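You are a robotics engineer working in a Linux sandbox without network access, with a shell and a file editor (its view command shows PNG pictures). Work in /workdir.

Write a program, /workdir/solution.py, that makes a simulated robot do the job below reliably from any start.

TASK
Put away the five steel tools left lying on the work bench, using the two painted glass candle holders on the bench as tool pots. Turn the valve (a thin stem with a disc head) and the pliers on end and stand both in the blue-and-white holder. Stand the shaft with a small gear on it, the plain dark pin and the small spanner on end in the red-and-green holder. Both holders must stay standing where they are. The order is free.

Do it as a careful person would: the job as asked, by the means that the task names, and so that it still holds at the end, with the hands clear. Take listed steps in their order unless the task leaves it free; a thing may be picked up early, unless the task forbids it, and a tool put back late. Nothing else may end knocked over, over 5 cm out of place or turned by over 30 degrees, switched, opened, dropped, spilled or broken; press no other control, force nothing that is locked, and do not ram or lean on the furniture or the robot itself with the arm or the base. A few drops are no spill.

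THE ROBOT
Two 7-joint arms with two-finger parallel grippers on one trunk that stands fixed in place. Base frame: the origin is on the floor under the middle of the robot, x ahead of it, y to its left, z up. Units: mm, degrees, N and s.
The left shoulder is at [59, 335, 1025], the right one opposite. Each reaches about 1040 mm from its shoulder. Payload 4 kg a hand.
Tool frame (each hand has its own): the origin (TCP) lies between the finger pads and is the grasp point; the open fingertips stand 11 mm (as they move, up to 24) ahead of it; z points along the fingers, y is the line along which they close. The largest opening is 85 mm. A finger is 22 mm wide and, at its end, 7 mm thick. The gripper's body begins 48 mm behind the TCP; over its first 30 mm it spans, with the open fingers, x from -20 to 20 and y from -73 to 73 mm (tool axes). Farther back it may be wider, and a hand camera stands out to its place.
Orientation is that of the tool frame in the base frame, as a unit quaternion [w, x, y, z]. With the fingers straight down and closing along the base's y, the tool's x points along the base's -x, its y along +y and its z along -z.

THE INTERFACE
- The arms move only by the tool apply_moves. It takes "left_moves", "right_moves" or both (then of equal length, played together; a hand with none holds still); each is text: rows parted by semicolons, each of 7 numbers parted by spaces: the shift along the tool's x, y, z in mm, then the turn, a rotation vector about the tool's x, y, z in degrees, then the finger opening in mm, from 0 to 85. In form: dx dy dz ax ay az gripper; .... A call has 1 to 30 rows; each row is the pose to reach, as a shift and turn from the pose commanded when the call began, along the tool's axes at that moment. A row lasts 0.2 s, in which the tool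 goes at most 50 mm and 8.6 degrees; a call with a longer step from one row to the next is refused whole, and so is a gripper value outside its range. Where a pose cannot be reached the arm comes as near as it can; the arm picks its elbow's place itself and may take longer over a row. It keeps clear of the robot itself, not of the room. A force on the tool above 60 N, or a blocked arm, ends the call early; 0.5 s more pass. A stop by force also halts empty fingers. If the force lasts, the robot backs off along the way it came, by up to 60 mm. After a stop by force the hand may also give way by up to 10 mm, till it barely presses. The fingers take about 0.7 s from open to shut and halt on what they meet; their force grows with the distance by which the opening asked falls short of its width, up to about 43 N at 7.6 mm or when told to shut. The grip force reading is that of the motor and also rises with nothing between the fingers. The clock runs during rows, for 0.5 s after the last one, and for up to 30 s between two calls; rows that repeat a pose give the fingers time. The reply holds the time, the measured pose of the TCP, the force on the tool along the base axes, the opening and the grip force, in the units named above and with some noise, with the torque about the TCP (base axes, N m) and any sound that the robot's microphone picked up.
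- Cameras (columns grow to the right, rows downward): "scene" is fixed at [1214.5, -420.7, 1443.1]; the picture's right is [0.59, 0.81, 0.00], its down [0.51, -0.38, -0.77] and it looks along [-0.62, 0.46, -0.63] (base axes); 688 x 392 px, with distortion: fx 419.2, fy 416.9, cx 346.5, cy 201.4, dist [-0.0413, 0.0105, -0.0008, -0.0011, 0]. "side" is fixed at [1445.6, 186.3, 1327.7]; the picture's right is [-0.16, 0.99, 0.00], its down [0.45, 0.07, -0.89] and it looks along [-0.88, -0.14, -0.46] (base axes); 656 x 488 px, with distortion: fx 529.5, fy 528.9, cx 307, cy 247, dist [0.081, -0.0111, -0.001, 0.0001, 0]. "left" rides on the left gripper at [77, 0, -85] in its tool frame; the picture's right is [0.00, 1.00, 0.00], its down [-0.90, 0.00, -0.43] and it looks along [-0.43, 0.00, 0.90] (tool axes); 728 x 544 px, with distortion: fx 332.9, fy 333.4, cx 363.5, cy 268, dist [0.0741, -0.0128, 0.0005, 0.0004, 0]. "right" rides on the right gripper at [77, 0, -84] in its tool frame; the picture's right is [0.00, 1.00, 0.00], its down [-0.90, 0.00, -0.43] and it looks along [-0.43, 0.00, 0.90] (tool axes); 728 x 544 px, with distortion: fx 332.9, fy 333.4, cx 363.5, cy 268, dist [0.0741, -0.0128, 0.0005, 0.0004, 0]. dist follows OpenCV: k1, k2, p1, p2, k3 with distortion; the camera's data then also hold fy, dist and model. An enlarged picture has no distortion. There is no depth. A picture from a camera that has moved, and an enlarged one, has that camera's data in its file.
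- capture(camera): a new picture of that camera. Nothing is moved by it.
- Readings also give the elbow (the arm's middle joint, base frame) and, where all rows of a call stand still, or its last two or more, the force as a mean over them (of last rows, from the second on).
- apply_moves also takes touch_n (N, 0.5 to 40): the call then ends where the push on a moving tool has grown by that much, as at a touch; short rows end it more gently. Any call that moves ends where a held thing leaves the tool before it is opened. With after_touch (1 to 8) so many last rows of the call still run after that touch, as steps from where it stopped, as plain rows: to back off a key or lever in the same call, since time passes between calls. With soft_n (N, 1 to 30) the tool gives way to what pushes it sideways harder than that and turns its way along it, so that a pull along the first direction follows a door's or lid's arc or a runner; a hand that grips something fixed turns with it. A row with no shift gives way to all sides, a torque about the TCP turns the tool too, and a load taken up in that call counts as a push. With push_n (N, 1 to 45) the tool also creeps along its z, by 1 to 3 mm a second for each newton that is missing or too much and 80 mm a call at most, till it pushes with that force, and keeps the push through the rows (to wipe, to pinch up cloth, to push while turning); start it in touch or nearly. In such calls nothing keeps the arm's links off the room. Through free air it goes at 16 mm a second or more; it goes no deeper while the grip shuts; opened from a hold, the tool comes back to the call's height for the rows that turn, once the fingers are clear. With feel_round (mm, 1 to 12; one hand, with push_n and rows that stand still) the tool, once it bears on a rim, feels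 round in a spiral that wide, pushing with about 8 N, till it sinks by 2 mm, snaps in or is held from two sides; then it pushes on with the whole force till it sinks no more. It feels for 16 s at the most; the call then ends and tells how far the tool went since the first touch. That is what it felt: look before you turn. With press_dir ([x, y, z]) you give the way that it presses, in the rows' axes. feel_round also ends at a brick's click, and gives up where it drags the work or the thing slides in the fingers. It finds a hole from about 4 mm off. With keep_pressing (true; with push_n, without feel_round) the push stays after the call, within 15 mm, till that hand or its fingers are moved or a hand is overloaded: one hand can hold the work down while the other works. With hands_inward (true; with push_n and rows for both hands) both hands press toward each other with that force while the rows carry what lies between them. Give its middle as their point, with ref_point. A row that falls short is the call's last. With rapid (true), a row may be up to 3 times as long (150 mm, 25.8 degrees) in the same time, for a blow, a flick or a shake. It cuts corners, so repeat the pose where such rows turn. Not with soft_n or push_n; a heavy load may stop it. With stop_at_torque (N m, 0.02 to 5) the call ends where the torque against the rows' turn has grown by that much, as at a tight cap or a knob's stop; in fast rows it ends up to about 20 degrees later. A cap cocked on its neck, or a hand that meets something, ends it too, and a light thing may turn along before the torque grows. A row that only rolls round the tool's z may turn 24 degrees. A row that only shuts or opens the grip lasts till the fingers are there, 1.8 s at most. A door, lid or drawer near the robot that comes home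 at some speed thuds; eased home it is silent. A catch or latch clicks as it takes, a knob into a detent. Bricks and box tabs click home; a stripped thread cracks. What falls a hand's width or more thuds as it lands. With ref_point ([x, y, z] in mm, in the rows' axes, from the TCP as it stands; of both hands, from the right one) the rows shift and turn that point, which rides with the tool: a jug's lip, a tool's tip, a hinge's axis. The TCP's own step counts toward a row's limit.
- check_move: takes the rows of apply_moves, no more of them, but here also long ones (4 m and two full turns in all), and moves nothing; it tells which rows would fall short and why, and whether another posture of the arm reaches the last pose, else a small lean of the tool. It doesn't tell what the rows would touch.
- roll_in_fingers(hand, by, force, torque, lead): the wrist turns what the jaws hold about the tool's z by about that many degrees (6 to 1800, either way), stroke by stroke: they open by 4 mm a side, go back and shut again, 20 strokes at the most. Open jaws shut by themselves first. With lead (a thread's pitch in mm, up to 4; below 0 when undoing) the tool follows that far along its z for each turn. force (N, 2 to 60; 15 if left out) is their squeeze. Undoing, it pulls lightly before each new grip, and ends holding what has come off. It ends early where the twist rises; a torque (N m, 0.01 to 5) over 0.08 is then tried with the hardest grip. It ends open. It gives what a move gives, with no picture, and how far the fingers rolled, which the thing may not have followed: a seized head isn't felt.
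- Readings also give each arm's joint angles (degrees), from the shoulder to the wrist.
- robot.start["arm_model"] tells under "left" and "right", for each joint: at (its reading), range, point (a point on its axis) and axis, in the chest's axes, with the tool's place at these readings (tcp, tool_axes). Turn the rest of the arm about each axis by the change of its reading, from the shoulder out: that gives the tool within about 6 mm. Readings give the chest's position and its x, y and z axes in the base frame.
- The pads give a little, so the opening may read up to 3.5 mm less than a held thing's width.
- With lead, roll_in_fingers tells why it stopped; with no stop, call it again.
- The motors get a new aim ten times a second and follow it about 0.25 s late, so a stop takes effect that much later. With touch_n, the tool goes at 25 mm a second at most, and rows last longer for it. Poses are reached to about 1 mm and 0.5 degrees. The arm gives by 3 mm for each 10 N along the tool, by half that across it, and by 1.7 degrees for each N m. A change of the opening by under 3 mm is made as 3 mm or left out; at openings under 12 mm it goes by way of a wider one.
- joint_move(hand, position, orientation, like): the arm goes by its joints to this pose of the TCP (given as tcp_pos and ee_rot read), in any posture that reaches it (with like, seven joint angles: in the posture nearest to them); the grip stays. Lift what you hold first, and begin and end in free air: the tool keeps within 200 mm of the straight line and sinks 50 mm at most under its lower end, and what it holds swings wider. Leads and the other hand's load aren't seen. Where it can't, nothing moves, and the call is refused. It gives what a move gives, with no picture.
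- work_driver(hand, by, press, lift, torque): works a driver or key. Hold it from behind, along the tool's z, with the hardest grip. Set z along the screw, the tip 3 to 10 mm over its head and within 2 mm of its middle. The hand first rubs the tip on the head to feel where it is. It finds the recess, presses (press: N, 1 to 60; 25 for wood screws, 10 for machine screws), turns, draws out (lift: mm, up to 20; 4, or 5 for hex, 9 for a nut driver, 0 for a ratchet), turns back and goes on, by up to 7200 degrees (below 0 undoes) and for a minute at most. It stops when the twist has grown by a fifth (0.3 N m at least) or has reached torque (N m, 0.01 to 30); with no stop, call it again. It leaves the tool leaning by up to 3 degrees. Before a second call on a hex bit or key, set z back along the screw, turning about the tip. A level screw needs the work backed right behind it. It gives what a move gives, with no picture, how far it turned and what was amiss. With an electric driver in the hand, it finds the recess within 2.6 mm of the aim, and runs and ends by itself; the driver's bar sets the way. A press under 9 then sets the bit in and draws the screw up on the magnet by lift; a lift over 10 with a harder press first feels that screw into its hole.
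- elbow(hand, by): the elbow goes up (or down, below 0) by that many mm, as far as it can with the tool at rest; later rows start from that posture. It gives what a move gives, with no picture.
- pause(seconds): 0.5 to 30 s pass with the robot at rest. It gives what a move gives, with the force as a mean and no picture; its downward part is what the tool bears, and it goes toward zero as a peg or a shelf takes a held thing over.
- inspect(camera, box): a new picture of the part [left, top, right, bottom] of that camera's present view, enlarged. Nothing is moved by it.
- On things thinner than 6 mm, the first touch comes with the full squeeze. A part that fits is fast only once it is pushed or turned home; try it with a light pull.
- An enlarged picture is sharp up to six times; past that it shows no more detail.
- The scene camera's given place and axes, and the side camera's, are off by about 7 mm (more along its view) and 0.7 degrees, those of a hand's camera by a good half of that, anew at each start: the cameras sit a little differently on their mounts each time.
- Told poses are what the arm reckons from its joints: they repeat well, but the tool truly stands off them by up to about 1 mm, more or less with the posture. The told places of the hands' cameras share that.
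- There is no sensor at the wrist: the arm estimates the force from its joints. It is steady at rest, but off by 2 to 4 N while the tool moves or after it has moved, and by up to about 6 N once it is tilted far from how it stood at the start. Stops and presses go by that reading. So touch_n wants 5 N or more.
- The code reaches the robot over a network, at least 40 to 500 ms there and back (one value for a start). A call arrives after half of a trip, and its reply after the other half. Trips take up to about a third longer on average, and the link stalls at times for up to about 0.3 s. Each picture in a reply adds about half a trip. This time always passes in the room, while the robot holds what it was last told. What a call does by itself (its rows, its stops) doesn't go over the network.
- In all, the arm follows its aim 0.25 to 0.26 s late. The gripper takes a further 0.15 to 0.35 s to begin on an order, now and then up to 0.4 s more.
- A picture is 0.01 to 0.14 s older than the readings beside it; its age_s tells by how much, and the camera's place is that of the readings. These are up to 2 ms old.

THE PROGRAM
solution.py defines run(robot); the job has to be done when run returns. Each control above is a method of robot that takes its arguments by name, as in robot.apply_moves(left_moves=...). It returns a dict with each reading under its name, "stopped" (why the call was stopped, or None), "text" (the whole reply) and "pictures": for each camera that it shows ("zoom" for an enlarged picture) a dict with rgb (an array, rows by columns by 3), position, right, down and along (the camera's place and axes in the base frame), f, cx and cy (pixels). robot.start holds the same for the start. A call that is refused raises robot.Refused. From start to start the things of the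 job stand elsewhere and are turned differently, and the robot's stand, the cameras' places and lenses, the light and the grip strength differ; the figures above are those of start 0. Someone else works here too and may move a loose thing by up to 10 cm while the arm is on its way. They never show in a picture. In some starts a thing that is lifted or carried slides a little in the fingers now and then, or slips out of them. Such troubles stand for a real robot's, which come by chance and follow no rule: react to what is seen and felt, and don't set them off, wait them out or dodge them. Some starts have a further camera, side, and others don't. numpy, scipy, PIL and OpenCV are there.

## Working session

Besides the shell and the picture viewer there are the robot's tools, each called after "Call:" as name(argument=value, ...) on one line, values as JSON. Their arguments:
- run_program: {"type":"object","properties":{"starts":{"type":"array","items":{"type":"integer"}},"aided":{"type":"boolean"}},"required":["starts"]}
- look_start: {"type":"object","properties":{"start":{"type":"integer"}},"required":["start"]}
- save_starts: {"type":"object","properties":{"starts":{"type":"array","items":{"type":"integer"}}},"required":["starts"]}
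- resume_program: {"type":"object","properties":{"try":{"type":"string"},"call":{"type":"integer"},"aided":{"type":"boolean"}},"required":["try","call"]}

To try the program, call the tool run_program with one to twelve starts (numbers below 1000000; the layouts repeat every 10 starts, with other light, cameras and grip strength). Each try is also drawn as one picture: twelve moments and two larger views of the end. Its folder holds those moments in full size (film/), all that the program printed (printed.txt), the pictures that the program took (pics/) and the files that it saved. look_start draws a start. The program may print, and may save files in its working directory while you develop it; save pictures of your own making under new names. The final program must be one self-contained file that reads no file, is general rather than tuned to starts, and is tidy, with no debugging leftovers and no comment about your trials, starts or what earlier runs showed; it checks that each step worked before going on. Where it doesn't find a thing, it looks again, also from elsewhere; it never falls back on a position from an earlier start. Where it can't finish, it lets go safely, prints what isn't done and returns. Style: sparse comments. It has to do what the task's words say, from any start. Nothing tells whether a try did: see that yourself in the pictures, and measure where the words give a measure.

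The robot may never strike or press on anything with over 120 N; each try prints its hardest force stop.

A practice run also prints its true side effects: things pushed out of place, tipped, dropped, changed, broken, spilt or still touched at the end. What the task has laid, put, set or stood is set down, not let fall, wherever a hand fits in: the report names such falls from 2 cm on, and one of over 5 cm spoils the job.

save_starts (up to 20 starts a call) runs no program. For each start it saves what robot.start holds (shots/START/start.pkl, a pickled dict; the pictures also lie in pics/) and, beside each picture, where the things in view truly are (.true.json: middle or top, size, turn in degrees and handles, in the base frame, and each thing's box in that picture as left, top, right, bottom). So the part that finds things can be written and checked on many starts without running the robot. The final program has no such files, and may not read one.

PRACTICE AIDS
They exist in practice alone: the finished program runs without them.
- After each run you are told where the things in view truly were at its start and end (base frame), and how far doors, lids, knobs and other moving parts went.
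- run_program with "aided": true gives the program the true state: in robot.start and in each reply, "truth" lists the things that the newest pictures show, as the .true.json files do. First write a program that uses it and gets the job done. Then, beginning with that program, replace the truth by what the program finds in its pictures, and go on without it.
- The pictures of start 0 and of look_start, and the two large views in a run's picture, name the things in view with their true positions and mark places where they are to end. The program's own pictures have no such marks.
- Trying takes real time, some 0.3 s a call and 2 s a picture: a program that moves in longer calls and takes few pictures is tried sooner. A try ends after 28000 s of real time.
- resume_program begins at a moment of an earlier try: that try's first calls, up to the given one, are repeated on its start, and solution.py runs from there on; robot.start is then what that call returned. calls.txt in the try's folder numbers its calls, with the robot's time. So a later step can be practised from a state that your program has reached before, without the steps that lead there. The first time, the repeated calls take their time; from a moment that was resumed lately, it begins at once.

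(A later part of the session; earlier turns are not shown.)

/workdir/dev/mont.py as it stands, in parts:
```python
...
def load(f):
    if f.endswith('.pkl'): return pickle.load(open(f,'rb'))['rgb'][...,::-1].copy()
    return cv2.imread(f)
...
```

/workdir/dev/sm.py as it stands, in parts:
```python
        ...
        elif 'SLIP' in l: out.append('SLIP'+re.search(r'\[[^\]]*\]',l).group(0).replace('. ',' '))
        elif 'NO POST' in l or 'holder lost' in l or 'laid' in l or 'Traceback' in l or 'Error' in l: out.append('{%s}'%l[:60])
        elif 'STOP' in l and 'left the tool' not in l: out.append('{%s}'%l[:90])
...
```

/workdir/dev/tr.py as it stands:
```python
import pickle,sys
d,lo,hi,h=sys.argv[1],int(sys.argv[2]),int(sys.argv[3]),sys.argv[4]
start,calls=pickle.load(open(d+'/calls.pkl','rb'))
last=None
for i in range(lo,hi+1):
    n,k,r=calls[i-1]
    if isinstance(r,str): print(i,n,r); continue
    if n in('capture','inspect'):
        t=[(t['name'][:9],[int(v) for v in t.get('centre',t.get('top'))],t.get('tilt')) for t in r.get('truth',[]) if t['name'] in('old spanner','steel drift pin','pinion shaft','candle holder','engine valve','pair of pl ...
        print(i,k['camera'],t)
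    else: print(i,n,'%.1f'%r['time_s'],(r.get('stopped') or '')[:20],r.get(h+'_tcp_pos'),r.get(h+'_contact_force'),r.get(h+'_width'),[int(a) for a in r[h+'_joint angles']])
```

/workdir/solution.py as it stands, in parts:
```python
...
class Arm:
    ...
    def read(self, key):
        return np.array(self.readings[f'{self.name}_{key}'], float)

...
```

Call:
run_program(starts=[110,111,112,113,114,115,116,117,118,119], aided=true)

```text
start 110: the program ran to its end; ended at 642 s after 317 calls; force stops 0; side effects: none; picture: runs/014_start110/film.png
truly, at the start (base frame, mm): engine valve middle [822.0, 153.0, 810.0], turned 32.0 degrees; candle holder top [706.0, 33.0, 806.0], turned 123.0 degrees; pinion shaft middle [714.0, 300.0, 812.0], turned -90.0 degrees; candle holder top [834.0, -175.0, 806.0], turned -142.0 degrees; steel drift pin middle [783.0, -300.0, 805.0], turned -90.0 degrees; old spanner middle [721.0, -200.0, 802.0], turned -90.0 degrees; pair of pliers middle [752.0, 423.0, 804.0], turned -90.0 degrees; painted candle holder middle [706.0, 33.0, 837.0], turned -175.0 degrees; pliers handle middle [738.0, 415.0, 805.0], turned to -0.0 degrees (shut 0.0, open 28.0); painted candle holder middle [834.0, -175.0, 837.0], turned -73.0 degrees
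truly, at the end (base frame, mm): engine valve middle [698.0, 34.0, 860.0], turned -172.0 degrees; candle holder top [706.0, 33.0, 806.0], turned 123.0 degrees; pinion shaft middle [813.0, -175.0, 862.0], turned -152.0 degrees; candle holder top [834.0, -175.0, 806.0], turned -142.0 degrees; steel drift pin middle [857.0, -185.0, 853.0], turned 72.0 degrees; old spanner middle [853.0, -155.0, 855.0], turned 135.0 degrees; pair of pliers middle [732.0, 24.0, 884.0], turned 85.0 degrees
truly, parts that move: pliers handle turns from 0 (shut) to 28 (open) degrees: -0 at the start, -0 to 0.4 on the way, 0.1 at the end; brown fob key ring turns from -120 (shut) to 120 (open) degrees: -0.1 at the start, -0.1 to -0.1 on the way, -0.1 at the end; brown fob rivet slides from 0 (shut) to 3 (open) mm: 0 at the start, 0 to 0 on the way, 0 at the end; tag drawer slides from 0 (shut) to 320 (open) mm: 0 at the start, 0 to 0 on the way, 0 at the end; burnisher switch turns from 0 (shut) to 60 (open) degrees: 0 at the start, 0 to 0 on the way, 0 at the end; burnishing wheel turns from 0 (shut) to 360 (open) degrees: -0 at the start, -0 to -0 on the way, -0 at the end; strap drawer slides from 0 (shut) to 320 (open) mm: 0 at the start, 0 to 0 on the way, 0 at the end; teal fob rivet slides from 0 (shut) to 3 (open) mm: 0 at the start, 0 to 0 on the way, 0 at the end

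start 111: the program ran to its end; ended at 362 s after 202 calls; force stops 0; side effects: none; picture: runs/014_start111/film.png
truly, at the start (base frame, mm): engine valve middle [822.0, 103.0, 810.0], turned 32.0 degrees; candle holder top [773.0, -92.0, 806.0], turned -179.0 degrees; pinion shaft middle [714.0, 250.0, 812.0], turned -90.0 degrees; candle holder top [846.0, -234.0, 806.0], turned -128.0 degrees; steel drift pin middle [783.0, -350.0, 805.0], turned -90.0 degrees; old spanner middle [721.0, -250.0, 802.0], turned -90.0 degrees; pair of pliers middle [752.0, 373.0, 804.0], turned -90.0 degrees
truly, at the end (base frame, mm): engine valve middle [768.0, -90.0, 860.0], turned -174.0 degrees; candle holder top [774.0, -92.0, 806.0], turned 180.0 degrees; pinion shaft middle [826.0, -236.0, 862.0], turned 63.0 degrees; candle holder top [846.0, -235.0, 806.0], turned -129.0 degrees; steel drift pin middle [869.0, -236.0, 852.0], turned 54.0 degrees; old spanner middle [866.0, -218.0, 855.0], turned 127.0 degrees; pair of pliers middle [798.0, -102.0, 884.0], turned 75.0 degrees
truly, parts that move: pliers handle turns from 0 (shut) to 28 (open) degrees: -0 at the start, -0 to -0 on the way, 0 at the end; tag drawer slides from 0 (shut) to 320 (open) mm: 0 at the start, 0 to 0 on the way, 0 at the end; press lever turns from 0 (shut) to 63 (open) degrees: -0 at the start, -0 to -0 on the way, -0 at the end; burnisher switch turns from 0 (shut) to 60 (open) degrees: 0 at the start, 0 to 0 on the way, 0 at the end; burnishing wheel turns from 0 (shut) to 360 (open) degrees: -0 at the start, -0 to -0 on the way, -0 at the end; brown fob key ring turns from -120 (shut) to 120 (open) degrees: -0.1 at the start, -0.1 to -0.1 on the way, -0.1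 at the end; strap drawer slides from 0 (shut) to 320 (open) mm: 0 at the start, 0 to 0 on the way, 0 at the end; brown fob rivet slides from 0 (shut) to 3 (open) mm: 0 at the start, 0 to 0 on the way, 0 at the end

start 112: the program ran to its end; ended at 665 s after 293 calls; force stops 0; side effects: none; picture: runs/014_start112/film.png
truly, at the start (base frame, mm): engine valve middle [722.0, 104.0, 810.0], turned 32.0 degrees; candle holder top [633.0, -45.0, 806.0], turned -123.0 degrees; pinion shaft middle [614.0, 250.0, 812.0], turned -90.0 degrees; candle holder top [733.0, -266.0, 806.0], turned -125.0 degrees; steel drift pin middle [683.0, -350.0, 805.0], turned -90.0 degrees; old spanner middle [621.0, -250.0, 802.0], turned -90.0 degrees; pair of pliers middle [652.0, 373.0, 804.0], turned -90.0 degrees; painted candle holder middle [633.0, -45.0, 837.0], turned -60.0 degrees; pliers handle middle [638.0, 365.0, 805.0], turned to -0.0 degrees (shut 0.0, open 28.0); painted candle holder middle [733.0, -266.0, 837.0], turned -55.0 degrees
truly, at the end (base frame, mm): engine valve middle [626.0, -45.0, 860.0], turned -173.0 degrees; candle holder top [633.0, -45.0, 806.0], turned -123.0 degrees; pinion shaft middle [712.0, -269.0, 862.0], turned 98.0 degrees; candle holder top [732.0, -265.0, 806.0], turned -125.0 degrees; steel drift pin middle [730.0, -252.0, 845.0], turned 100.0 degrees; old spanner middle [738.0, -277.0, 846.0], turned 144.0 degrees; pair of pliers middle [658.0, -54.0, 884.0], turned 75.0 degrees; painted candle holder middle [732.0, -265.0, 837.0], turned -55.0 degrees; pliers handle middle [661.0, -46.0, 898.0], turned to 0.0 degrees (shut 0.0, open 28.0)
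truly, parts that move: pliers handle turns from 0 (shut) to 28 (open) degrees: -0 at the start, -0 to -0 on the way, 0 at the end; press lever turns from 0 (shut) to 63 (open) degrees: -0 at the start, -0 to -0 on the way, -0 at the end; burnishing wheel turns from 0 (shut) to 360 (open) degrees: -0 at the start, -0 to -0 on the way, -0 at the end; burnisher switch turns from 0 (shut) to 60 (open) degrees: 0 at the start, 0 to 0 on the way, 0 at the end; press ram slides from 0 (shut) to 30 (open) mm: 0 at the start, 0 to 0 on the way, 0 at the end; brown fob key ring turns from -120 (shut) to 120 (open) degrees: -0.1 at the start, -0.1 to -0.1 on the way, -0.1 at the end; brown fob rivet slides from 0 (shut) to 3 (open) mm: 0 at the start, 0 to 0 on the way, 0 at the end; teal fob key ring turns from -120 (shut) to 120 (open) degrees: -0.1 at the start, -0.1 to -0.1 on the way, -0.1 at the end
The spanner is not known to be in its holder: it was last seen over that holder and may be hidden in it.

start 113: the program ran to its end; ended at 433 s after 213 calls; force stops 0; side effects: none; picture: runs/014_start113/film.png
truly, at the start (base frame, mm): engine valve middle [772.0, 154.0, 810.0], turned 32.0 degrees; candle holder top [642.0, 28.0, 806.0], turned -87.0 degrees; pinion shaft middle [664.0, 300.0, 812.0], turned -90.0 degrees; candle holder top [794.0, -161.0, 806.0], turned 53.0 degrees; steel drift pin middle [733.0, -300.0, 805.0], turned -90.0 degrees; old spanner middle [671.0, -200.0, 802.0], turned -90.0 degrees; pair of pliers middle [702.0, 423.0, 804.0], turned -90.0 degrees; painted candle holder middle [642.0, 28.0, 837.0], turned -25.0 degrees; painted candle holder middle [794.0, -161.0, 837.0], turned 122.0 degrees
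truly, at the end (base frame, mm): engine valve middle [633.0, 29.0, 860.0], turned -172.0 degrees; candle holder top [642.0, 28.0, 806.0], turned -87.0 degrees; pinion shaft middle [773.0, -163.0, 863.0], turned 95.0 degrees; candle holder top [793.0, -162.0, 806.0], turned 51.0 degrees; steel drift pin middle [810.0, -170.0, 853.0], turned -112.0 degrees; old spanner middle [811.0, -141.0, 855.0], turned 134.0 degrees; pair of pliers middle [667.0, 18.0, 884.0], turned 74.0 degrees
truly, parts that move: pliers handle turns from 0 (shut) to 28 (open) degrees: -0 at the start, -0 to 0.1 on the way, 0.1 at the end; brown fob key ring turns from -120 (shut) to 120 (open) degrees: -0.1 at the start, -0.1 to -0.1 on the way, -0.1 at the end; brown fob rivet slides from 0 (shut) to 3 (open) mm: 0 at the start, 0 to 0 on the way, 0 at the end; burnisher switch turns from 0 (shut) to 60 (open) degrees: 0 at the start, 0 to 0 on the way, 0 at the end; press lever turns from 0 (shut) to 63 (open) degrees: -0 at the start, -0 to -0 on the way, -0 at the end; burnishing wheel turns from 0 (shut) to 360 (open) degrees: -0 at the start, -0 to -0 on the way, -0 at the end; strap drawer slides from 0 (shut) to 320 (open) mm: 0 at the start, 0 to 0 on the way, 0 at the end; teal fob rivet slides from 0 (shut) to 3 (open) mm: 0 at the start, 0 to 0 on the way, 0 at the end

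start 114: the program ran to its end; ended at 614 s after 259 calls; force stops 0; side effects: none; picture: runs/014_start114/film.png
truly, at the start (base frame, mm): engine valve middle [772.0, 104.0, 810.0], turned 32.0 degrees; candle holder top [634.0, -25.0, 806.0], turned 169.0 degrees; pinion shaft middle [664.0, 250.0, 812.0], turned -90.0 degrees; candle holder top [797.0, -91.0, 806.0], turned -87.0 degrees; steel drift pin middle [733.0, -350.0, 805.0], turned -90.0 degrees; old spanner middle [671.0, -250.0, 802.0], turned -90.0 degrees; pair of pliers middle [702.0, 373.0, 804.0], turned -90.0 degrees; painted candle holder middle [634.0, -25.0, 837.0], turned -129.0 degrees; pliers handle middle [688.0, 365.0, 805.0], turned to -0.0 degrees (shut 0.0, open 28.0); painted candle holder middle [797.0, -91.0, 837.0], turned -17.0 degrees
truly, at the end (base frame, mm): engine valve middle [629.0, -25.0, 860.0], turned -173.0 degrees; candle holder top [634.0, -25.0, 806.0], turned 169.0 degrees; pinion shaft middle [777.0, -95.0, 862.0], turned 97.0 degrees; candle holder top [797.0, -92.0, 806.0], turned -86.0 degrees; steel drift pin middle [818.0, -102.0, 853.0], turned 59.0 degrees; old spanner middle [818.0, -73.0, 855.0], turned 134.0 degrees; pair of pliers middle [660.0, -30.0, 884.0], turned 85.0 degrees
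truly, parts that move: pliers handle turns from 0 (shut) to 28 (open) degrees: -0 at the start, -0 to -0 on the way, 0 at the end; tag drawer slides from 0 (shut) to 320 (open) mm: 0 at the start, 0 to 0 on the way, 0 at the end; brown fob key ring turns from -120 (shut) to 120 (open) degrees: -0.1 at the start, -0.1 to -0.1 on the way, -0.1 at the end; press lever turns from 0 (shut) to 63 (open) degrees: -0 at the start, -0 to -0 on the way, -0 at the end; burnishing wheel turns from 0 (shut) to 360 (open) degrees: -0 at the start, -0 to -0 on the way, -0 at the end; burnisher switch turns from 0 (shut) to 60 (open) degrees: 0 at the start, 0 to 0 on the way, 0 at the end; teal fob key ring turns from -120 (shut) to 120 (open) degrees: -0.1 at the start, -0.1 to -0.1 on the way, -0.1 at the end; strap drawer slides from 0 (shut) to 320 (open) mm: 0 at the start, 0 to 0 on the way, 0 at the end

start 115: the program ran to its end; ended at 416 s after 208 calls; force stops 0; side effects: none; picture: runs/014_start115/film.png
truly, at the start (base frame, mm): engine valve middle [772.0, 54.0, 810.0], turned 32.0 degrees; candle holder top [622.0, -62.0, 806.0], turned -175.0 degrees; pinion shaft middle [664.0, 200.0, 812.0], turned -90.0 degrees; candle holder top [764.0, -126.0, 806.0], turned 98.0 degrees; steel drift pin middle [733.0, -400.0, 805.0], turned -90.0 degrees; old spanner middle [671.0, -300.0, 802.0], turned -90.0 degrees; pair of pliers middle [702.0, 323.0, 804.0], turned -90.0 degrees; painted candle holder middle [622.0, -62.0, 837.0], turned -113.0 degrees; painted candle holder middle [764.0, -126.0, 837.0], turned 167.0 degrees; pliers handle middle [688.0, 315.0, 805.0], turned to -0.0 degrees (shut 0.0, open 28.0)
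truly, at the end (base frame, mm): engine valve middle [616.0, -60.0, 860.0], turned -172.0 degrees; candle holder top [623.0, -62.0, 806.0], turned -174.0 degrees; pinion shaft middle [743.0, -129.0, 862.0], turned 84.0 degrees; candle holder top [763.0, -126.0, 806.0], turned 97.0 degrees; steel drift pin middle [786.0, -137.0, 853.0], turned 71.0 degrees; old spanner middle [785.0, -109.0, 855.0], turned 134.0 degrees; pair of pliers middle [647.0, -72.0, 884.0], turned 75.0 degrees; pliers handle middle [650.0, -64.0, 898.0], turned to 0.0 degrees (shut 0.0, open 28.0)
truly, parts that move: pliers handle turns from 0 (shut) to 28 (open) degrees: -0 at the start, -0 to -0 on the way, 0 at the end; tag drawer slides from 0 (shut) to 320 (open) mm: 0 at the start, 0 to 0 on the way, 0 at the end; press lever turns from 0 (shut) to 63 (open) degrees: -0 at the start, -0 to -0 on the way, -0 at the end; burnishing wheel turns from 0 (shut) to 360 (open) degrees: -0 at the start, -0 to -0 on the way, -0 at the end; brown fob key ring turns from -120 (shut) to 120 (open) degrees: -0.1 at the start, -0.1 to -0.1 on the way, -0.1 at the end; brown fob rivet slides from 0 (shut) to 3 (open) mm: 0 at the start, 0 to 0 on the way, 0 at the end; teal fob key ring turns from -120 (shut) to 120 (open) degrees: -0.1 at the start, -0.1 to -0.1 on the way, -0.1 at the end; teal fob rivet slides from 0 (shut) to 3 (open) mm: 0 at the start, 0 to 0 on the way, 0 at the end

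start 116: the program ran to its end; ended at 594 s after 281 calls; force stops 0; side effects: none; picture: runs/014_start116/film.png
truly, at the start (base frame, mm): engine valve middle [772.0, 104.0, 810.0], turned 32.0 degrees; candle holder top [676.0, 6.0, 806.0], turned -136.0 degrees; pinion shaft middle [664.0, 250.0, 812.0], turned -90.0 degrees; candle holder top [770.0, -137.0, 806.0], turned 39.0 degrees; steel drift pin middle [733.0, -350.0, 805.0], turned -90.0 degrees; old spanner middle [671.0, -250.0, 802.0], turned -90.0 degrees; pair of pliers middle [702.0, 373.0, 804.0], turned -90.0 degrees; painted candle holder middle [676.0, 6.0, 837.0], turned -74.0 degrees; painted candle holder middle [770.0, -137.0, 837.0], turned 108.0 degrees
truly, at the end (base frame, mm): engine valve middle [669.0, 6.0, 860.0], turned -175.0 degrees; candle holder top [677.0, 6.0, 806.0], turned -137.0 degrees; pinion shaft middle [749.0, -141.0, 862.0], turned 170.0 degrees; candle holder top [770.0, -137.0, 806.0], turned 39.0 degrees; steel drift pin middle [793.0, -146.0, 853.0], turned 116.0 degrees; old spanner middle [790.0, -120.0, 855.0], turned 132.0 degrees; pair of pliers middle [699.0, -8.0, 884.0], turned 75.0 degrees
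truly, parts that move: pliers handle turns from 0 (shut) to 28 (open) degrees: -0 at the start, -0 to -0 on the way, 0 at the end; tag drawer slides from 0 (shut) to 320 (open) mm: 0 at the start, 0 to 0 on the way, 0 at the end; brown fob key ring turns from -120 (shut) to 120 (open) degrees: -0.1 at the start, -0.1 to -0.1 on the way, -0.1 at the end; press lever turns from 0 (shut) to 63 (open) degrees: -0 at the start, -0 to -0 on the way, -0 at the end; burnishing wheel turns from 0 (shut) to 360 (open) degrees: -0 at the start, -0 to -0 on the way, -0 at the end; burnisher switch turns from 0 (shut) to 60 (open) degrees: 0 at the start, 0 to 0 on the way, 0 at the end; teal fob key ring turns from -120 (shut) to 120 (open) degrees: -0.1 at the start, -0.1 to -0.1 on the way, -0.1 at the end; strap drawer slides from 0 (shut) to 320 (open) mm: 0 at the start, 0 to 0 on the way, 0 at the end

start 117: the program ran to its end; ended at 439 s after 206 calls; force stops 0; side effects: none; picture: runs/014_start117/film.png
truly, at the start (base frame, mm): engine valve middle [722.0, 54.0, 810.0], turned 32.0 degrees; candle holder top [721.0, -152.0, 806.0], turned -88.0 degrees; pinion shaft middle [614.0, 200.0, 812.0], turned -90.0 degrees; candle holder top [750.0, -298.0, 806.0], turned 32.0 degrees; steel drift pin middle [683.0, -400.0, 805.0], turned -90.0 degrees; old spanner middle [621.0, -300.0, 802.0], turned -90.0 degrees; pair of pliers middle [652.0, 323.0, 804.0], turned -90.0 degrees; pliers handle middle [638.0, 315.0, 805.0], turned to -0.0 degrees (shut 0.0, open 28.0); painted candle holder middle [750.0, -298.0, 837.0], turned 102.0 degrees; painted candle holder middle [721.0, -152.0, 837.0], turned -26.0 degrees
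truly, at the end (base frame, mm): engine valve middle [714.0, -151.0, 860.0], turned -173.0 degrees; candle holder top [721.0, -152.0, 806.0], turned -89.0 degrees; pinion shaft middle [729.0, -299.0, 863.0], turned 102.0 degrees; candle holder top [750.0, -298.0, 806.0], turned 32.0 degrees; steel drift pin middle [771.0, -282.0, 853.0], turned 120.0 degrees; old spanner middle [774.0, -310.0, 855.0], turned 55.0 degrees; pair of pliers middle [747.0, -162.0, 884.0], turned 75.0 degrees; painted candle holder middle [750.0, -298.0, 837.0], turned 102.0 degrees; pliers handle middle [749.0, -154.0, 898.0], turned to 0.0 degrees (shut 0.0, open 28.0); painted candle holder middle [721.0, -152.0, 837.0], turned -27.0 degrees
truly, parts that move: pliers handle turns from 0 (shut) to 28 (open) degrees: -0 at the start, -0 to -0 on the way, 0 at the end; tag drawer slides from 0 (shut) to 320 (open) mm: 0 at the start, 0 to 0 on the way, 0 at the end; press lever turns from 0 (shut) to 63 (open) degrees: -0 at the start, -0 to -0 on the way, -0 at the end; burnishing wheel turns from 0 (shut) to 360 (open) degrees: -0 at the start, -0 to -0 on the way, -0 at the end; press ram slides from 0 (shut) to 30 (open) mm: 0 at the start, 0 to 0 on the way, 0 at the end; brown fob key ring turns from -120 (shut) to 120 (open) degrees: -0.1 at the start, -0.1 to -0.1 on the way, -0.1 at the end; brown fob rivet slides from 0 (shut) to 3 (open) mm: 0 at the start, 0 to 0 on the way, 0 at the end; teal fob key ring turns from -120 (shut) to 120 (open) degrees: -0.1 at the start, -0.1 to -0.1 on the way, -0.1 at the end

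start 118: the program ran to its end; ended at 601 s after 331 calls; force stops 0; side effects: none; picture: runs/014_start118/film.png
truly, at the start (base frame, mm): engine valve middle [772.0, 104.0, 810.0], turned 32.0 degrees; candle holder top [687.0, -41.0, 806.0], turned -112.0 degrees; pinion shaft middle [664.0, 250.0, 812.0], turned -90.0 degrees; candle holder top [793.0, -247.0, 806.0], turned 108.0 degrees; steel drift pin middle [733.0, -350.0, 805.0], turned -90.0 degrees; old spanner middle [671.0, -250.0, 802.0], turned -90.0 degrees; pair of pliers middle [702.0, 373.0, 804.0], turned -90.0 degrees; painted candle holder middle [687.0, -41.0, 837.0], turned -49.0 degrees; pliers handle middle [688.0, 365.0, 805.0], turned to -0.0 degrees (shut 0.0, open 28.0); painted candle holder middle [793.0, -247.0, 837.0], turned 178.0 degrees
truly, at the end (base frame, mm): engine valve middle [680.0, -41.0, 860.0], turned 154.0 degrees; candle holder top [687.0, -41.0, 806.0], turned -112.0 degrees; pinion shaft middle [772.0, -251.0, 862.0], turned 95.0 degrees; candle holder top [794.0, -249.0, 806.0], turned 112.0 degrees; steel drift pin middle [816.0, -260.0, 853.0], turned 80.0 degrees; old spanner middle [812.0, -228.0, 855.0], turned 143.0 degrees; pair of pliers middle [713.0, -40.0, 884.0], turned -96.0 degrees; painted candle holder middle [794.0, -249.0, 837.0], turned -178.0 degrees
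truly, parts that move: pliers handle turns from 0 (shut) to 28 (open) degrees: -0 at the start, -0 to 0.4 on the way, 0 at the end; tag drawer slides from 0 (shut) to 320 (open) mm: 0 at the start, 0 to 0 on the way, 0 at the end; brown fob key ring turns from -120 (shut) to 120 (open) degrees: -0.1 at the start, -0.1 to -0.1 on the way, -0.1 at the end; press lever turns from 0 (shut) to 63 (open) degrees: -0 at the start, -0 to -0 on the way, -0 at the end; burnishing wheel turns from 0 (shut) to 360 (open) degrees: -0 at the start, -0 to -0 on the way, -0 at the end; burnisher switch turns from 0 (shut) to 60 (open) degrees: 0 at the start, 0 to 0 on the way, 0 at the end; brown fob rivet slides from 0 (shut) to 3 (open) mm: 0 at the start, 0 to 0 on the way, 0 at the end; teal fob key ring turns from -120 (shut) to 120 (open) degrees: -0.1 at the start, -0.1 to -0.1 on the way, -0.1 at the end

start 119: the program ran to its end; ended at 412 s after 216 calls; force stops 0; side effects: none; picture: runs/014_start119/film.png
truly, at the start (base frame, mm): engine valve middle [772.0, 154.0, 810.0], turned 32.0 degrees; candle holder top [658.0, 59.0, 806.0], turned 27.0 degrees; pinion shaft middle [664.0, 300.0, 812.0], turned -90.0 degrees; candle holder top [781.0, -92.0, 806.0], turned 146.0 degrees; steel drift pin middle [733.0, -300.0, 805.0], turned -90.0 degrees; old spanner middle [671.0, -200.0, 802.0], turned -90.0 degrees; pair of pliers middle [702.0, 423.0, 804.0], turned -90.0 degrees; painted candle holder middle [658.0, 59.0, 837.0], turned 89.0 degrees; pliers handle middle [688.0, 415.0, 805.0], turned to -0.0 degrees (shut 0.0, open 28.0); painted candle holder middle [781.0, -92.0, 837.0], turned -144.0 degrees
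truly, at the end (base frame, mm): engine valve middle [653.0, 59.0, 860.0], turned -173.0 degrees; candle holder top [659.0, 59.0, 806.0], turned 26.0 degrees; pinion shaft middle [760.0, -93.0, 862.0], turned 94.0 degrees; candle holder top [781.0, -91.0, 806.0], turned 145.0 degrees; steel drift pin middle [804.0, -101.0, 853.0], turned 67.0 degrees; old spanner middle [801.0, -72.0, 855.0], turned 136.0 degrees; pair of pliers middle [685.0, 52.0, 884.0], turned 85.0 degrees; pliers handle middle [686.0, 61.0, 898.0], turned to 0.0 degrees (shut 0.0, open 28.0)
truly, parts that move: pliers handle turns from 0 (shut) to 28 (open) degrees: -0 at the start, -0 to -0 on the way, 0 at the end; brown fob rivet slides from 0 (shut) to 3 (open) mm: 0 at the start, 0 to 0 on the way, 0 at the end; brown fob key ring turns from -120 (shut) to 120 (open) degrees: -0.1 at the start, -0.1 to -0.1 on the way, -0.1 at the end; burnisher switch turns from 0 (shut) to 60 (open) degrees: 0 at the start, 0 to 0 on the way, 0 at the end; press lever turns from 0 (shut) to 63 (open) degrees: -0 at the start, -0 to -0 on the way, -0 at the end; strap drawer slides from 0 (shut) to 320 (open) mm: 0 at the start, 0 to 0 on the way, 0 at the end; teal fob key ring turns from -120 (shut) to 120 (open) degrees: -0.1 at the start, -0.1 to -0.1 on the way, -0.1 at the end; teal fob rivet slides from 0 (shut) to 3 (open) mm: 0 at the start, 0 to 0 on the way, 0 at the end
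```

```bash
cd /workdir && cp solution.py dev/sol_014.py && python3 - <<'EOF'
import re
s=open('/workdir/dev/sm.py').read()
s=s.replace("elif 'NO POST' in l or 'holder lost' in l or","elif 'NO POST' in l: out.append('NP')\n        elif ('holder lost' in l and not l.endswith('lost 0')) or")
open('/workdir/dev/sm.py','w').write(s)
EOF
python3 dev/sm.py 014
```

```text
014_start110 
  18 spanner r SLIP[ 677.6 -200.3  871.1] [32 the spanner slipped] 
  37 spanner r q.94(2>1) q.93(1>1) f-0.7 S.98 6 
  69 pin right SLIP[ 739.3 -299.7  863.5] [84 the pin slipped] 
  89 pin right q.97(2>1) q.99(1>1) f-1.0 S.95 6/7 
  123 shaft lef SLIP[704  219.4 957.9] [140 the gear shaft slipped] 
  159 shaft lef q.99(4>1) q.97(1>1) f-1.4 S.96 6/7/8 
  193 valve lef q.98(1>2) q.94(1>1) f-1.4 S.98 180 
  226 pliers le SLIP[706  419.9 872.6] [239 the pliers slipped] 
  244 pliers le SLIP[694.3 408.9 871.8] [258 the pliers slipped] 
  263 pliers le SLIP[703  403  872.5] [274 the pliers slipped] 
  279 pliers le q.93(4>4) q.93(4>4) f-2.2 S.85 180/3 | 317 642| END real 808 cpu 67
014_start111 
  18 spanner r q.93(2>2) q.88(1>1) f6.1 S.98 8 
  53 pin right q.99(1>2) q.99(1>0) f-0.1 S.0 8/8 
  92 shaft lef q.0(2>1) q.97(1>1) f-0.2 S.96 10/15/6 
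  129 valve lef q.97(1>0) q.96(1>1) f-0.6 S.0 180 
  162 pliers le q.95(4>3) q.85(4>4) f-0.2 S.85 180/2 | 202 362| END real 533 cpu 38
014_start112 
  18 spanner r q.91(1>1) q.96(1>1) f4.5 S.2 42 [54 the spanner is not seen in its holder] [95 it was last seen over that holder and may be h] 
  95 pin right q.98(2>2) q.99(1>1) f0.2 S.97 7 
  131 shaft rig NP q.98(3>2) q.96(1>1) f1.1 S.99 38/9 
  171 valve lef q.95(1>1) q.97(1>1) f1.1 S.0 180 
  205 pliers le [215 the pliers is not where it was] 
  217 pliers le q.91(4>3) q.87(3>3) f0.1 S.86 180/4 [292 it was last seen over that holder and may be h] | 293 665| END real 849 cpu 86
014_start113 
  18 spanner r q.93(1>4) q.94(3>4) f-4.7 S.95 3 
  53 pin right [64 the pin is not where it was] 
  66 pin right q.99(3>2) q.99(3>3) f-2.6 S.88 4/0 
  102 shaft lef q.99(1>2) q.97(1>2) f-1.9 S.96 4/0/5 
  140 valve lef q.97(2>3) q.96(2>2) f-2.8 S.9 180 
  174 pliers le q.95(5>5) q.86(5>5) f-1.7 S.8 180/4 | 213 433| END real 605 cpu 40
014_start114 
  18 spanner r q.87(1>1) q.96(1>2) f1.0 S.92 4 
  53 pin right SLIP[ 690.5 -349.1  862.6] [67 the pin slipped] 
  72 pin right q.98(2>2) q.0(2>1) f0.8 S.0 5/0 
  105 shaft lef q.98(1>1) q.97(1>1) f1.3 S.96 5/0/7 
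  142 valve lef SLIP[770.9 141  869.7] [155 the valve slipped] 
  160 valve lef q.96(2>1) q.97(1>1) f1.7 S.99 180 
  192 pliers le [201 the pliers is not where it was] 
  203 pliers le SLIP[624.6 306.1 865.5] [214 the pliers slipped] 
  219 pliers le q.97(4>4) q.95(3>3) f1.3 S.86 180/3 | 259 613| END real 814 cpu 48
014_start115 
  18 spanner r q.95(2>1) q.96(2>2) f1.6 S.93 5 
  54 pin right q.0(0>1) q.0(2>2) f1.9 S.8 5/8 
  90 shaft rig q.99(1>1) q.98(2>1) f1.2 S.99 5/8/5 
  130 valve lef q.97(2>1) q.98(1>1) f-0.1 S.0 180 
  168 pliers le q.86(6>4) q.88(4>4) f0.0 S.85 180/3 | 208 416| END real 589 cpu 38
014_start116 
  18 spanner r q.85(1>3) q.93(2>3) f3.5 S.95 4 
  54 pin right SLIP[ 709.1 -342.1  917 ] [72 the pin slipped] 
  77 pin right q.97(1>4) q.97(4>5) f0.2 S.99 8/7 
  109 shaft lef SLIP[684.4 178.4 924.5] [125 the gear shaft slipped] 
  145 RELAY {163 372| laid [ 675.  -240.   811.6] 180 -1.12} 
  168 shaft lef q.98(2>2) q.96(3>2) f-1.0 S.95 8/7/174 
  206 valve lef q.98(2>2) q.99(2>4) f-3.7 S.99 180 
  242 pliers le q.95(5>5) q.85(4>4) f-1.7 S.85 180/3 | 281 594| END real 836 cpu 73
014_start117 
  18 spanner r q.97(1>2) q.95(2>1) f-0.4 S.96 7 
  55 pin right q.99(0>1) q.0(1>1) f-1.3 S.99 7/5 
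  93 shaft rig q.0(1>1) q.98(1>1) f-0.8 S.98 7/5/4 
  132 valve lef q.97(1>3) q.98(3>1) f1.5 S.0 180 
  166 pliers le q.88(5>4) q.91(4>4) f-0.8 S.87 180/3 | 206 439| END real 618 cpu 41
014_start118 
  18 spanner r [29 the spanner is not where it was] 
  31 spanner r q.94(2>1) q.96(1>1) f5.3 S.93 6 
  63 pin right q.97(0>0) q.99(1>1) f0.6 S.99 6/10 
  100 shaft rig NP q.0(3>2) q.94(2>2) f1.0 S.98 6/10/5 
  141 valve lef SLIP[702.1 119.6 970 ] [156 the valve slipped] 
  160 valve lef [171 the valve is gone from its place] 
  175 valve lef q.98(1>0) q.98(1>1) f-1.1 S.0 180 
  207 pliers le SLIP[656.2 368.7 873 ] [220 the pliers slipped] 
  225 pliers le SLIP[652.1 377.5 871.5] [236 the pliers slipped] 
  241 pliers le SLIP[651.2 374.2 872.6] [252 the pliers slipped] 
  257 pliers le SLIP[659.4 315.1 939.1] [270 the pliers slipped] 
  274 pliers le SLIP[641.4 330.5 870 ] [286 the pliers slipped] 
  291 pliers le q.92(5>5) q.91(4>4) f-0.1 S.83 180/3 | 331 601| END real 855 cpu 71
014_start119 
  18 spanner r [30 the spanner is not where it was] 
  32 spanner r q.87(1>2) q.95(2>3) f2.8 S.94 5 
  64 pin right q.99(2>1) q.0(1>2) f0.6 S.87 6/6 
  102 shaft lef q.99(4>1) q.96(1>1) f-0.3 S.96 6/6/6 
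  143 valve lef q.94(0>1) q.95(1>1) f-0.2 S.99 180 
  177 pliers le q.95(4>4) q.87(4>4) f-1.4 S.86 180/3 | 216 412| END real 591 cpu 41
```

```bash
cd /workdir && python3 dev/dn.py 014 spanner; grep "down\|in hand\|place" runs/014_start112/log.txt | head -5 | cut -c1-160; grep "standing" runs/014_start112/log.txt | head -1; python3 dev/tr.py runs/014_start112 42 52 right | cut -c1-250
```

```text
110 spanner 1, -33, 23.6, lean ('4.5', '45.0') f -0.7 [ 1.3 -1.6  1.2] h err[-0.1  2.1] | r 27.6 z 49 tilt 5 -> ['6']
111 spanner 1, -33, 23.6, lean ('4.5', '45.0') f 6.1 [-1.6  0.5  1.8] h err[-0.5 -1.5] | r 30.5 z 54 tilt 4 -> ['8']
112 spanner 1, -33, 23.6, lean ('4.5', '45.0') f 4.5 [-1.  -2.   0.7] h err[-0.3  0.1] | r 29.7 z 54 tilt 4 -> ['42']
113 spanner 1, -33, 23.6, lean ('4.5', '45.0') f -4.7 [-0.3  1.4  4.7] h err[0.4 1.9] | r 28.3 z 49 tilt 4 -> ['3']
114 spanner 1, -33, 23.6, lean ('4.5', '45.0') f 1.0 [-0.3 -0.6  0.7] h err[-1.  -2.5] | r 27.6 z 49 tilt 4 -> ['4']
115 spanner 1, -33, 23.6, lean ('4.5', '45.0') f 1.6 [-0.4  1.5  2.7] h err[-0.1 -0.7] | r 28.3 z 49 tilt 5 -> ['5']
116 spanner 1, -33, 23.6, lean ('4.5', '45.0') f 3.5 [ 0.  -2.5  3.2] h err[ 3.6 -0.4] | r 27.7 z 49 tilt 5 -> ['4']
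117 spanner 1, -33, 23.6, lean ('4.5', '-35.0') f -0.4 [0.6 0.  1.2] h err[-0.5  0.4] | r 26.9 z 49 tilt 6 -> ['7']
118 spanner 1, -33, 23.6, lean ('4.5', '45.0') f 5.3 [-0.1 -1.   1. ] h err[-0.8 -1.6] | r 27.6 z 49 tilt 6 -> ['6']
119 spanner 1, -33, 23.6, lean ('4.5', '45.0') f 2.8 [2.5 0.1 0.5] h err[-1.8  1.1] | r 27.6 z 49 tilt 5 -> ['5']
39 105| in hand 0.91 err[0.8 0.2 0.9] tilt 5/85 err[-0.  -0.6  0.4] tilt 5/85
39 105| place 1.4 lean 4.5 dir 45.0 [17.5 17.5  6.2] 25.97
42 108| in hand 0.96 err[-0.4 -0.3  0.9] tilt 4/86 err[-0.5 -0.4  0.8] tilt 4/86
42 108| place 1.3 lean 4.5 dir 45.0 [17.5 17.5  6.2] 0.59
48 117| down err[-1.4 -1.  -4.7] tilt 4/86
54 125| standing [(array([-0. ,  3.2,  5. ]), np.float64(0.2), np.float64(0.61)), (array([ 4.2, 15. ,  5.3]), np.float64(0.17), np.float64(0.5)), (array([ 8.5, 34. ,  3.4]), np.float64(0.18), np.float64(0.36))]
42 left [('engine va', [722, 104, 810], 82), ('candle ho', [633, -45, 806], None), ('pinion sh', [614, 250, 812], 90), ('candle ho', [733, -266, 806], None), ('steel dri', [683, -350, 805], 90), ('old spann', [749, -250, 938], 4), ('pair of p', [652,
43 apply_moves 109.8  [733.9, -264.9, 979.0] [0.4, -1.6, 0.0] 24.0 [-30, 42, -32, 86, -41, 30, -91]
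44 apply_moves 113.4  [733.9, -264.1, 910.3] [1.5, -1.9, 0.8] 24.0 [-32, 50, -36, 90, -44, 22, -81]
45 apply_moves 115.3  [738.4, -260.3, 901.5] [1.4, -1.9, -0.6] 24.0 [-31, 51, -35, 89, -44, 21, -81]
46 apply_moves 117.3 stopped in row 6 (ri [738.5, -260.3, 900.1] [-1.0, -2.0, 0.7] 24.0 [-32, 51, -36, 89, -44, 21, -81]
47 right [('engine va', [722, 104, 810], 82), ('candle ho', [633, -45, 806], None), ('pinion sh', [614, 250, 812], 90), ('candle ho', [733, -266, 806], None), ('steel dri', [683, -350, 805], 90), ('old spann', [754, -245, 860], 4), ('pair of p', [652
48 left [('engine va', [722, 104, 810], 82), ('candle ho', [633, -45, 806], None), ('pinion sh', [614, 250, 812], 90), ('candle ho', [733, -266, 806], None), ('steel dri', [683, -350, 805], 90), ('old spann', [754, -245, 860], 4), ('pair of p', [652,
49 apply_moves 119.9  [738.6, -260.3, 900.2] [-0.4, -1.5, -0.3] 33.2 [-32, 51, -36, 89, -44, 21, -81]
50 apply_moves 122.0  [715.8, -282.3, 941.0] [0.2, -1.5, -0.3] 33.2 [-34, 45, -34, 91, -44, 27, -84]
51 apply_moves 123.2  [716.4, -281.5, 991.2] [0.8, -3.8, 1.2] 33.2 [-33, 39, -31, 89, -43, 32, -89]
52 apply_moves 125.1  [716.7, -281.6, 991.2] [1.1, -2.1, 1.7] 84.8 [-33, 39, -31, 89, -43, 32, -89]
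```

```bash
cd /workdir && python3 - <<'EOF'
import pickle,cv2,numpy as np
ims=[]
for d,idx in(('014_start112',(47,48,54)),('014_start111',(46,47))):
    s,c=pickle.load(open('/workdir/runs/%s/calls.pkl'%d,'rb'))
    for i in idx:
        r=c[i-1][2]
        if c[i-1][0] in('capture','inspect'):
            im=list(r['pictures'].values())[0]['rgb'][...,::-1].copy(); cv2.putText(im,d[-3:]+' %d'%i,(5,25),0,0.8,(0,255,255),2); ims.append(cv2.resize(im,(640,480)))
print(len(ims))
while len(ims)%2: ims.append(ims[0]*0)
cv2.imwrite('/tmp/m.png',np.vstack([np.hstack(ims[i:i+2]) for i in range(0,min(4,len(ims)),2)]))
EOF
```

```text
5
```

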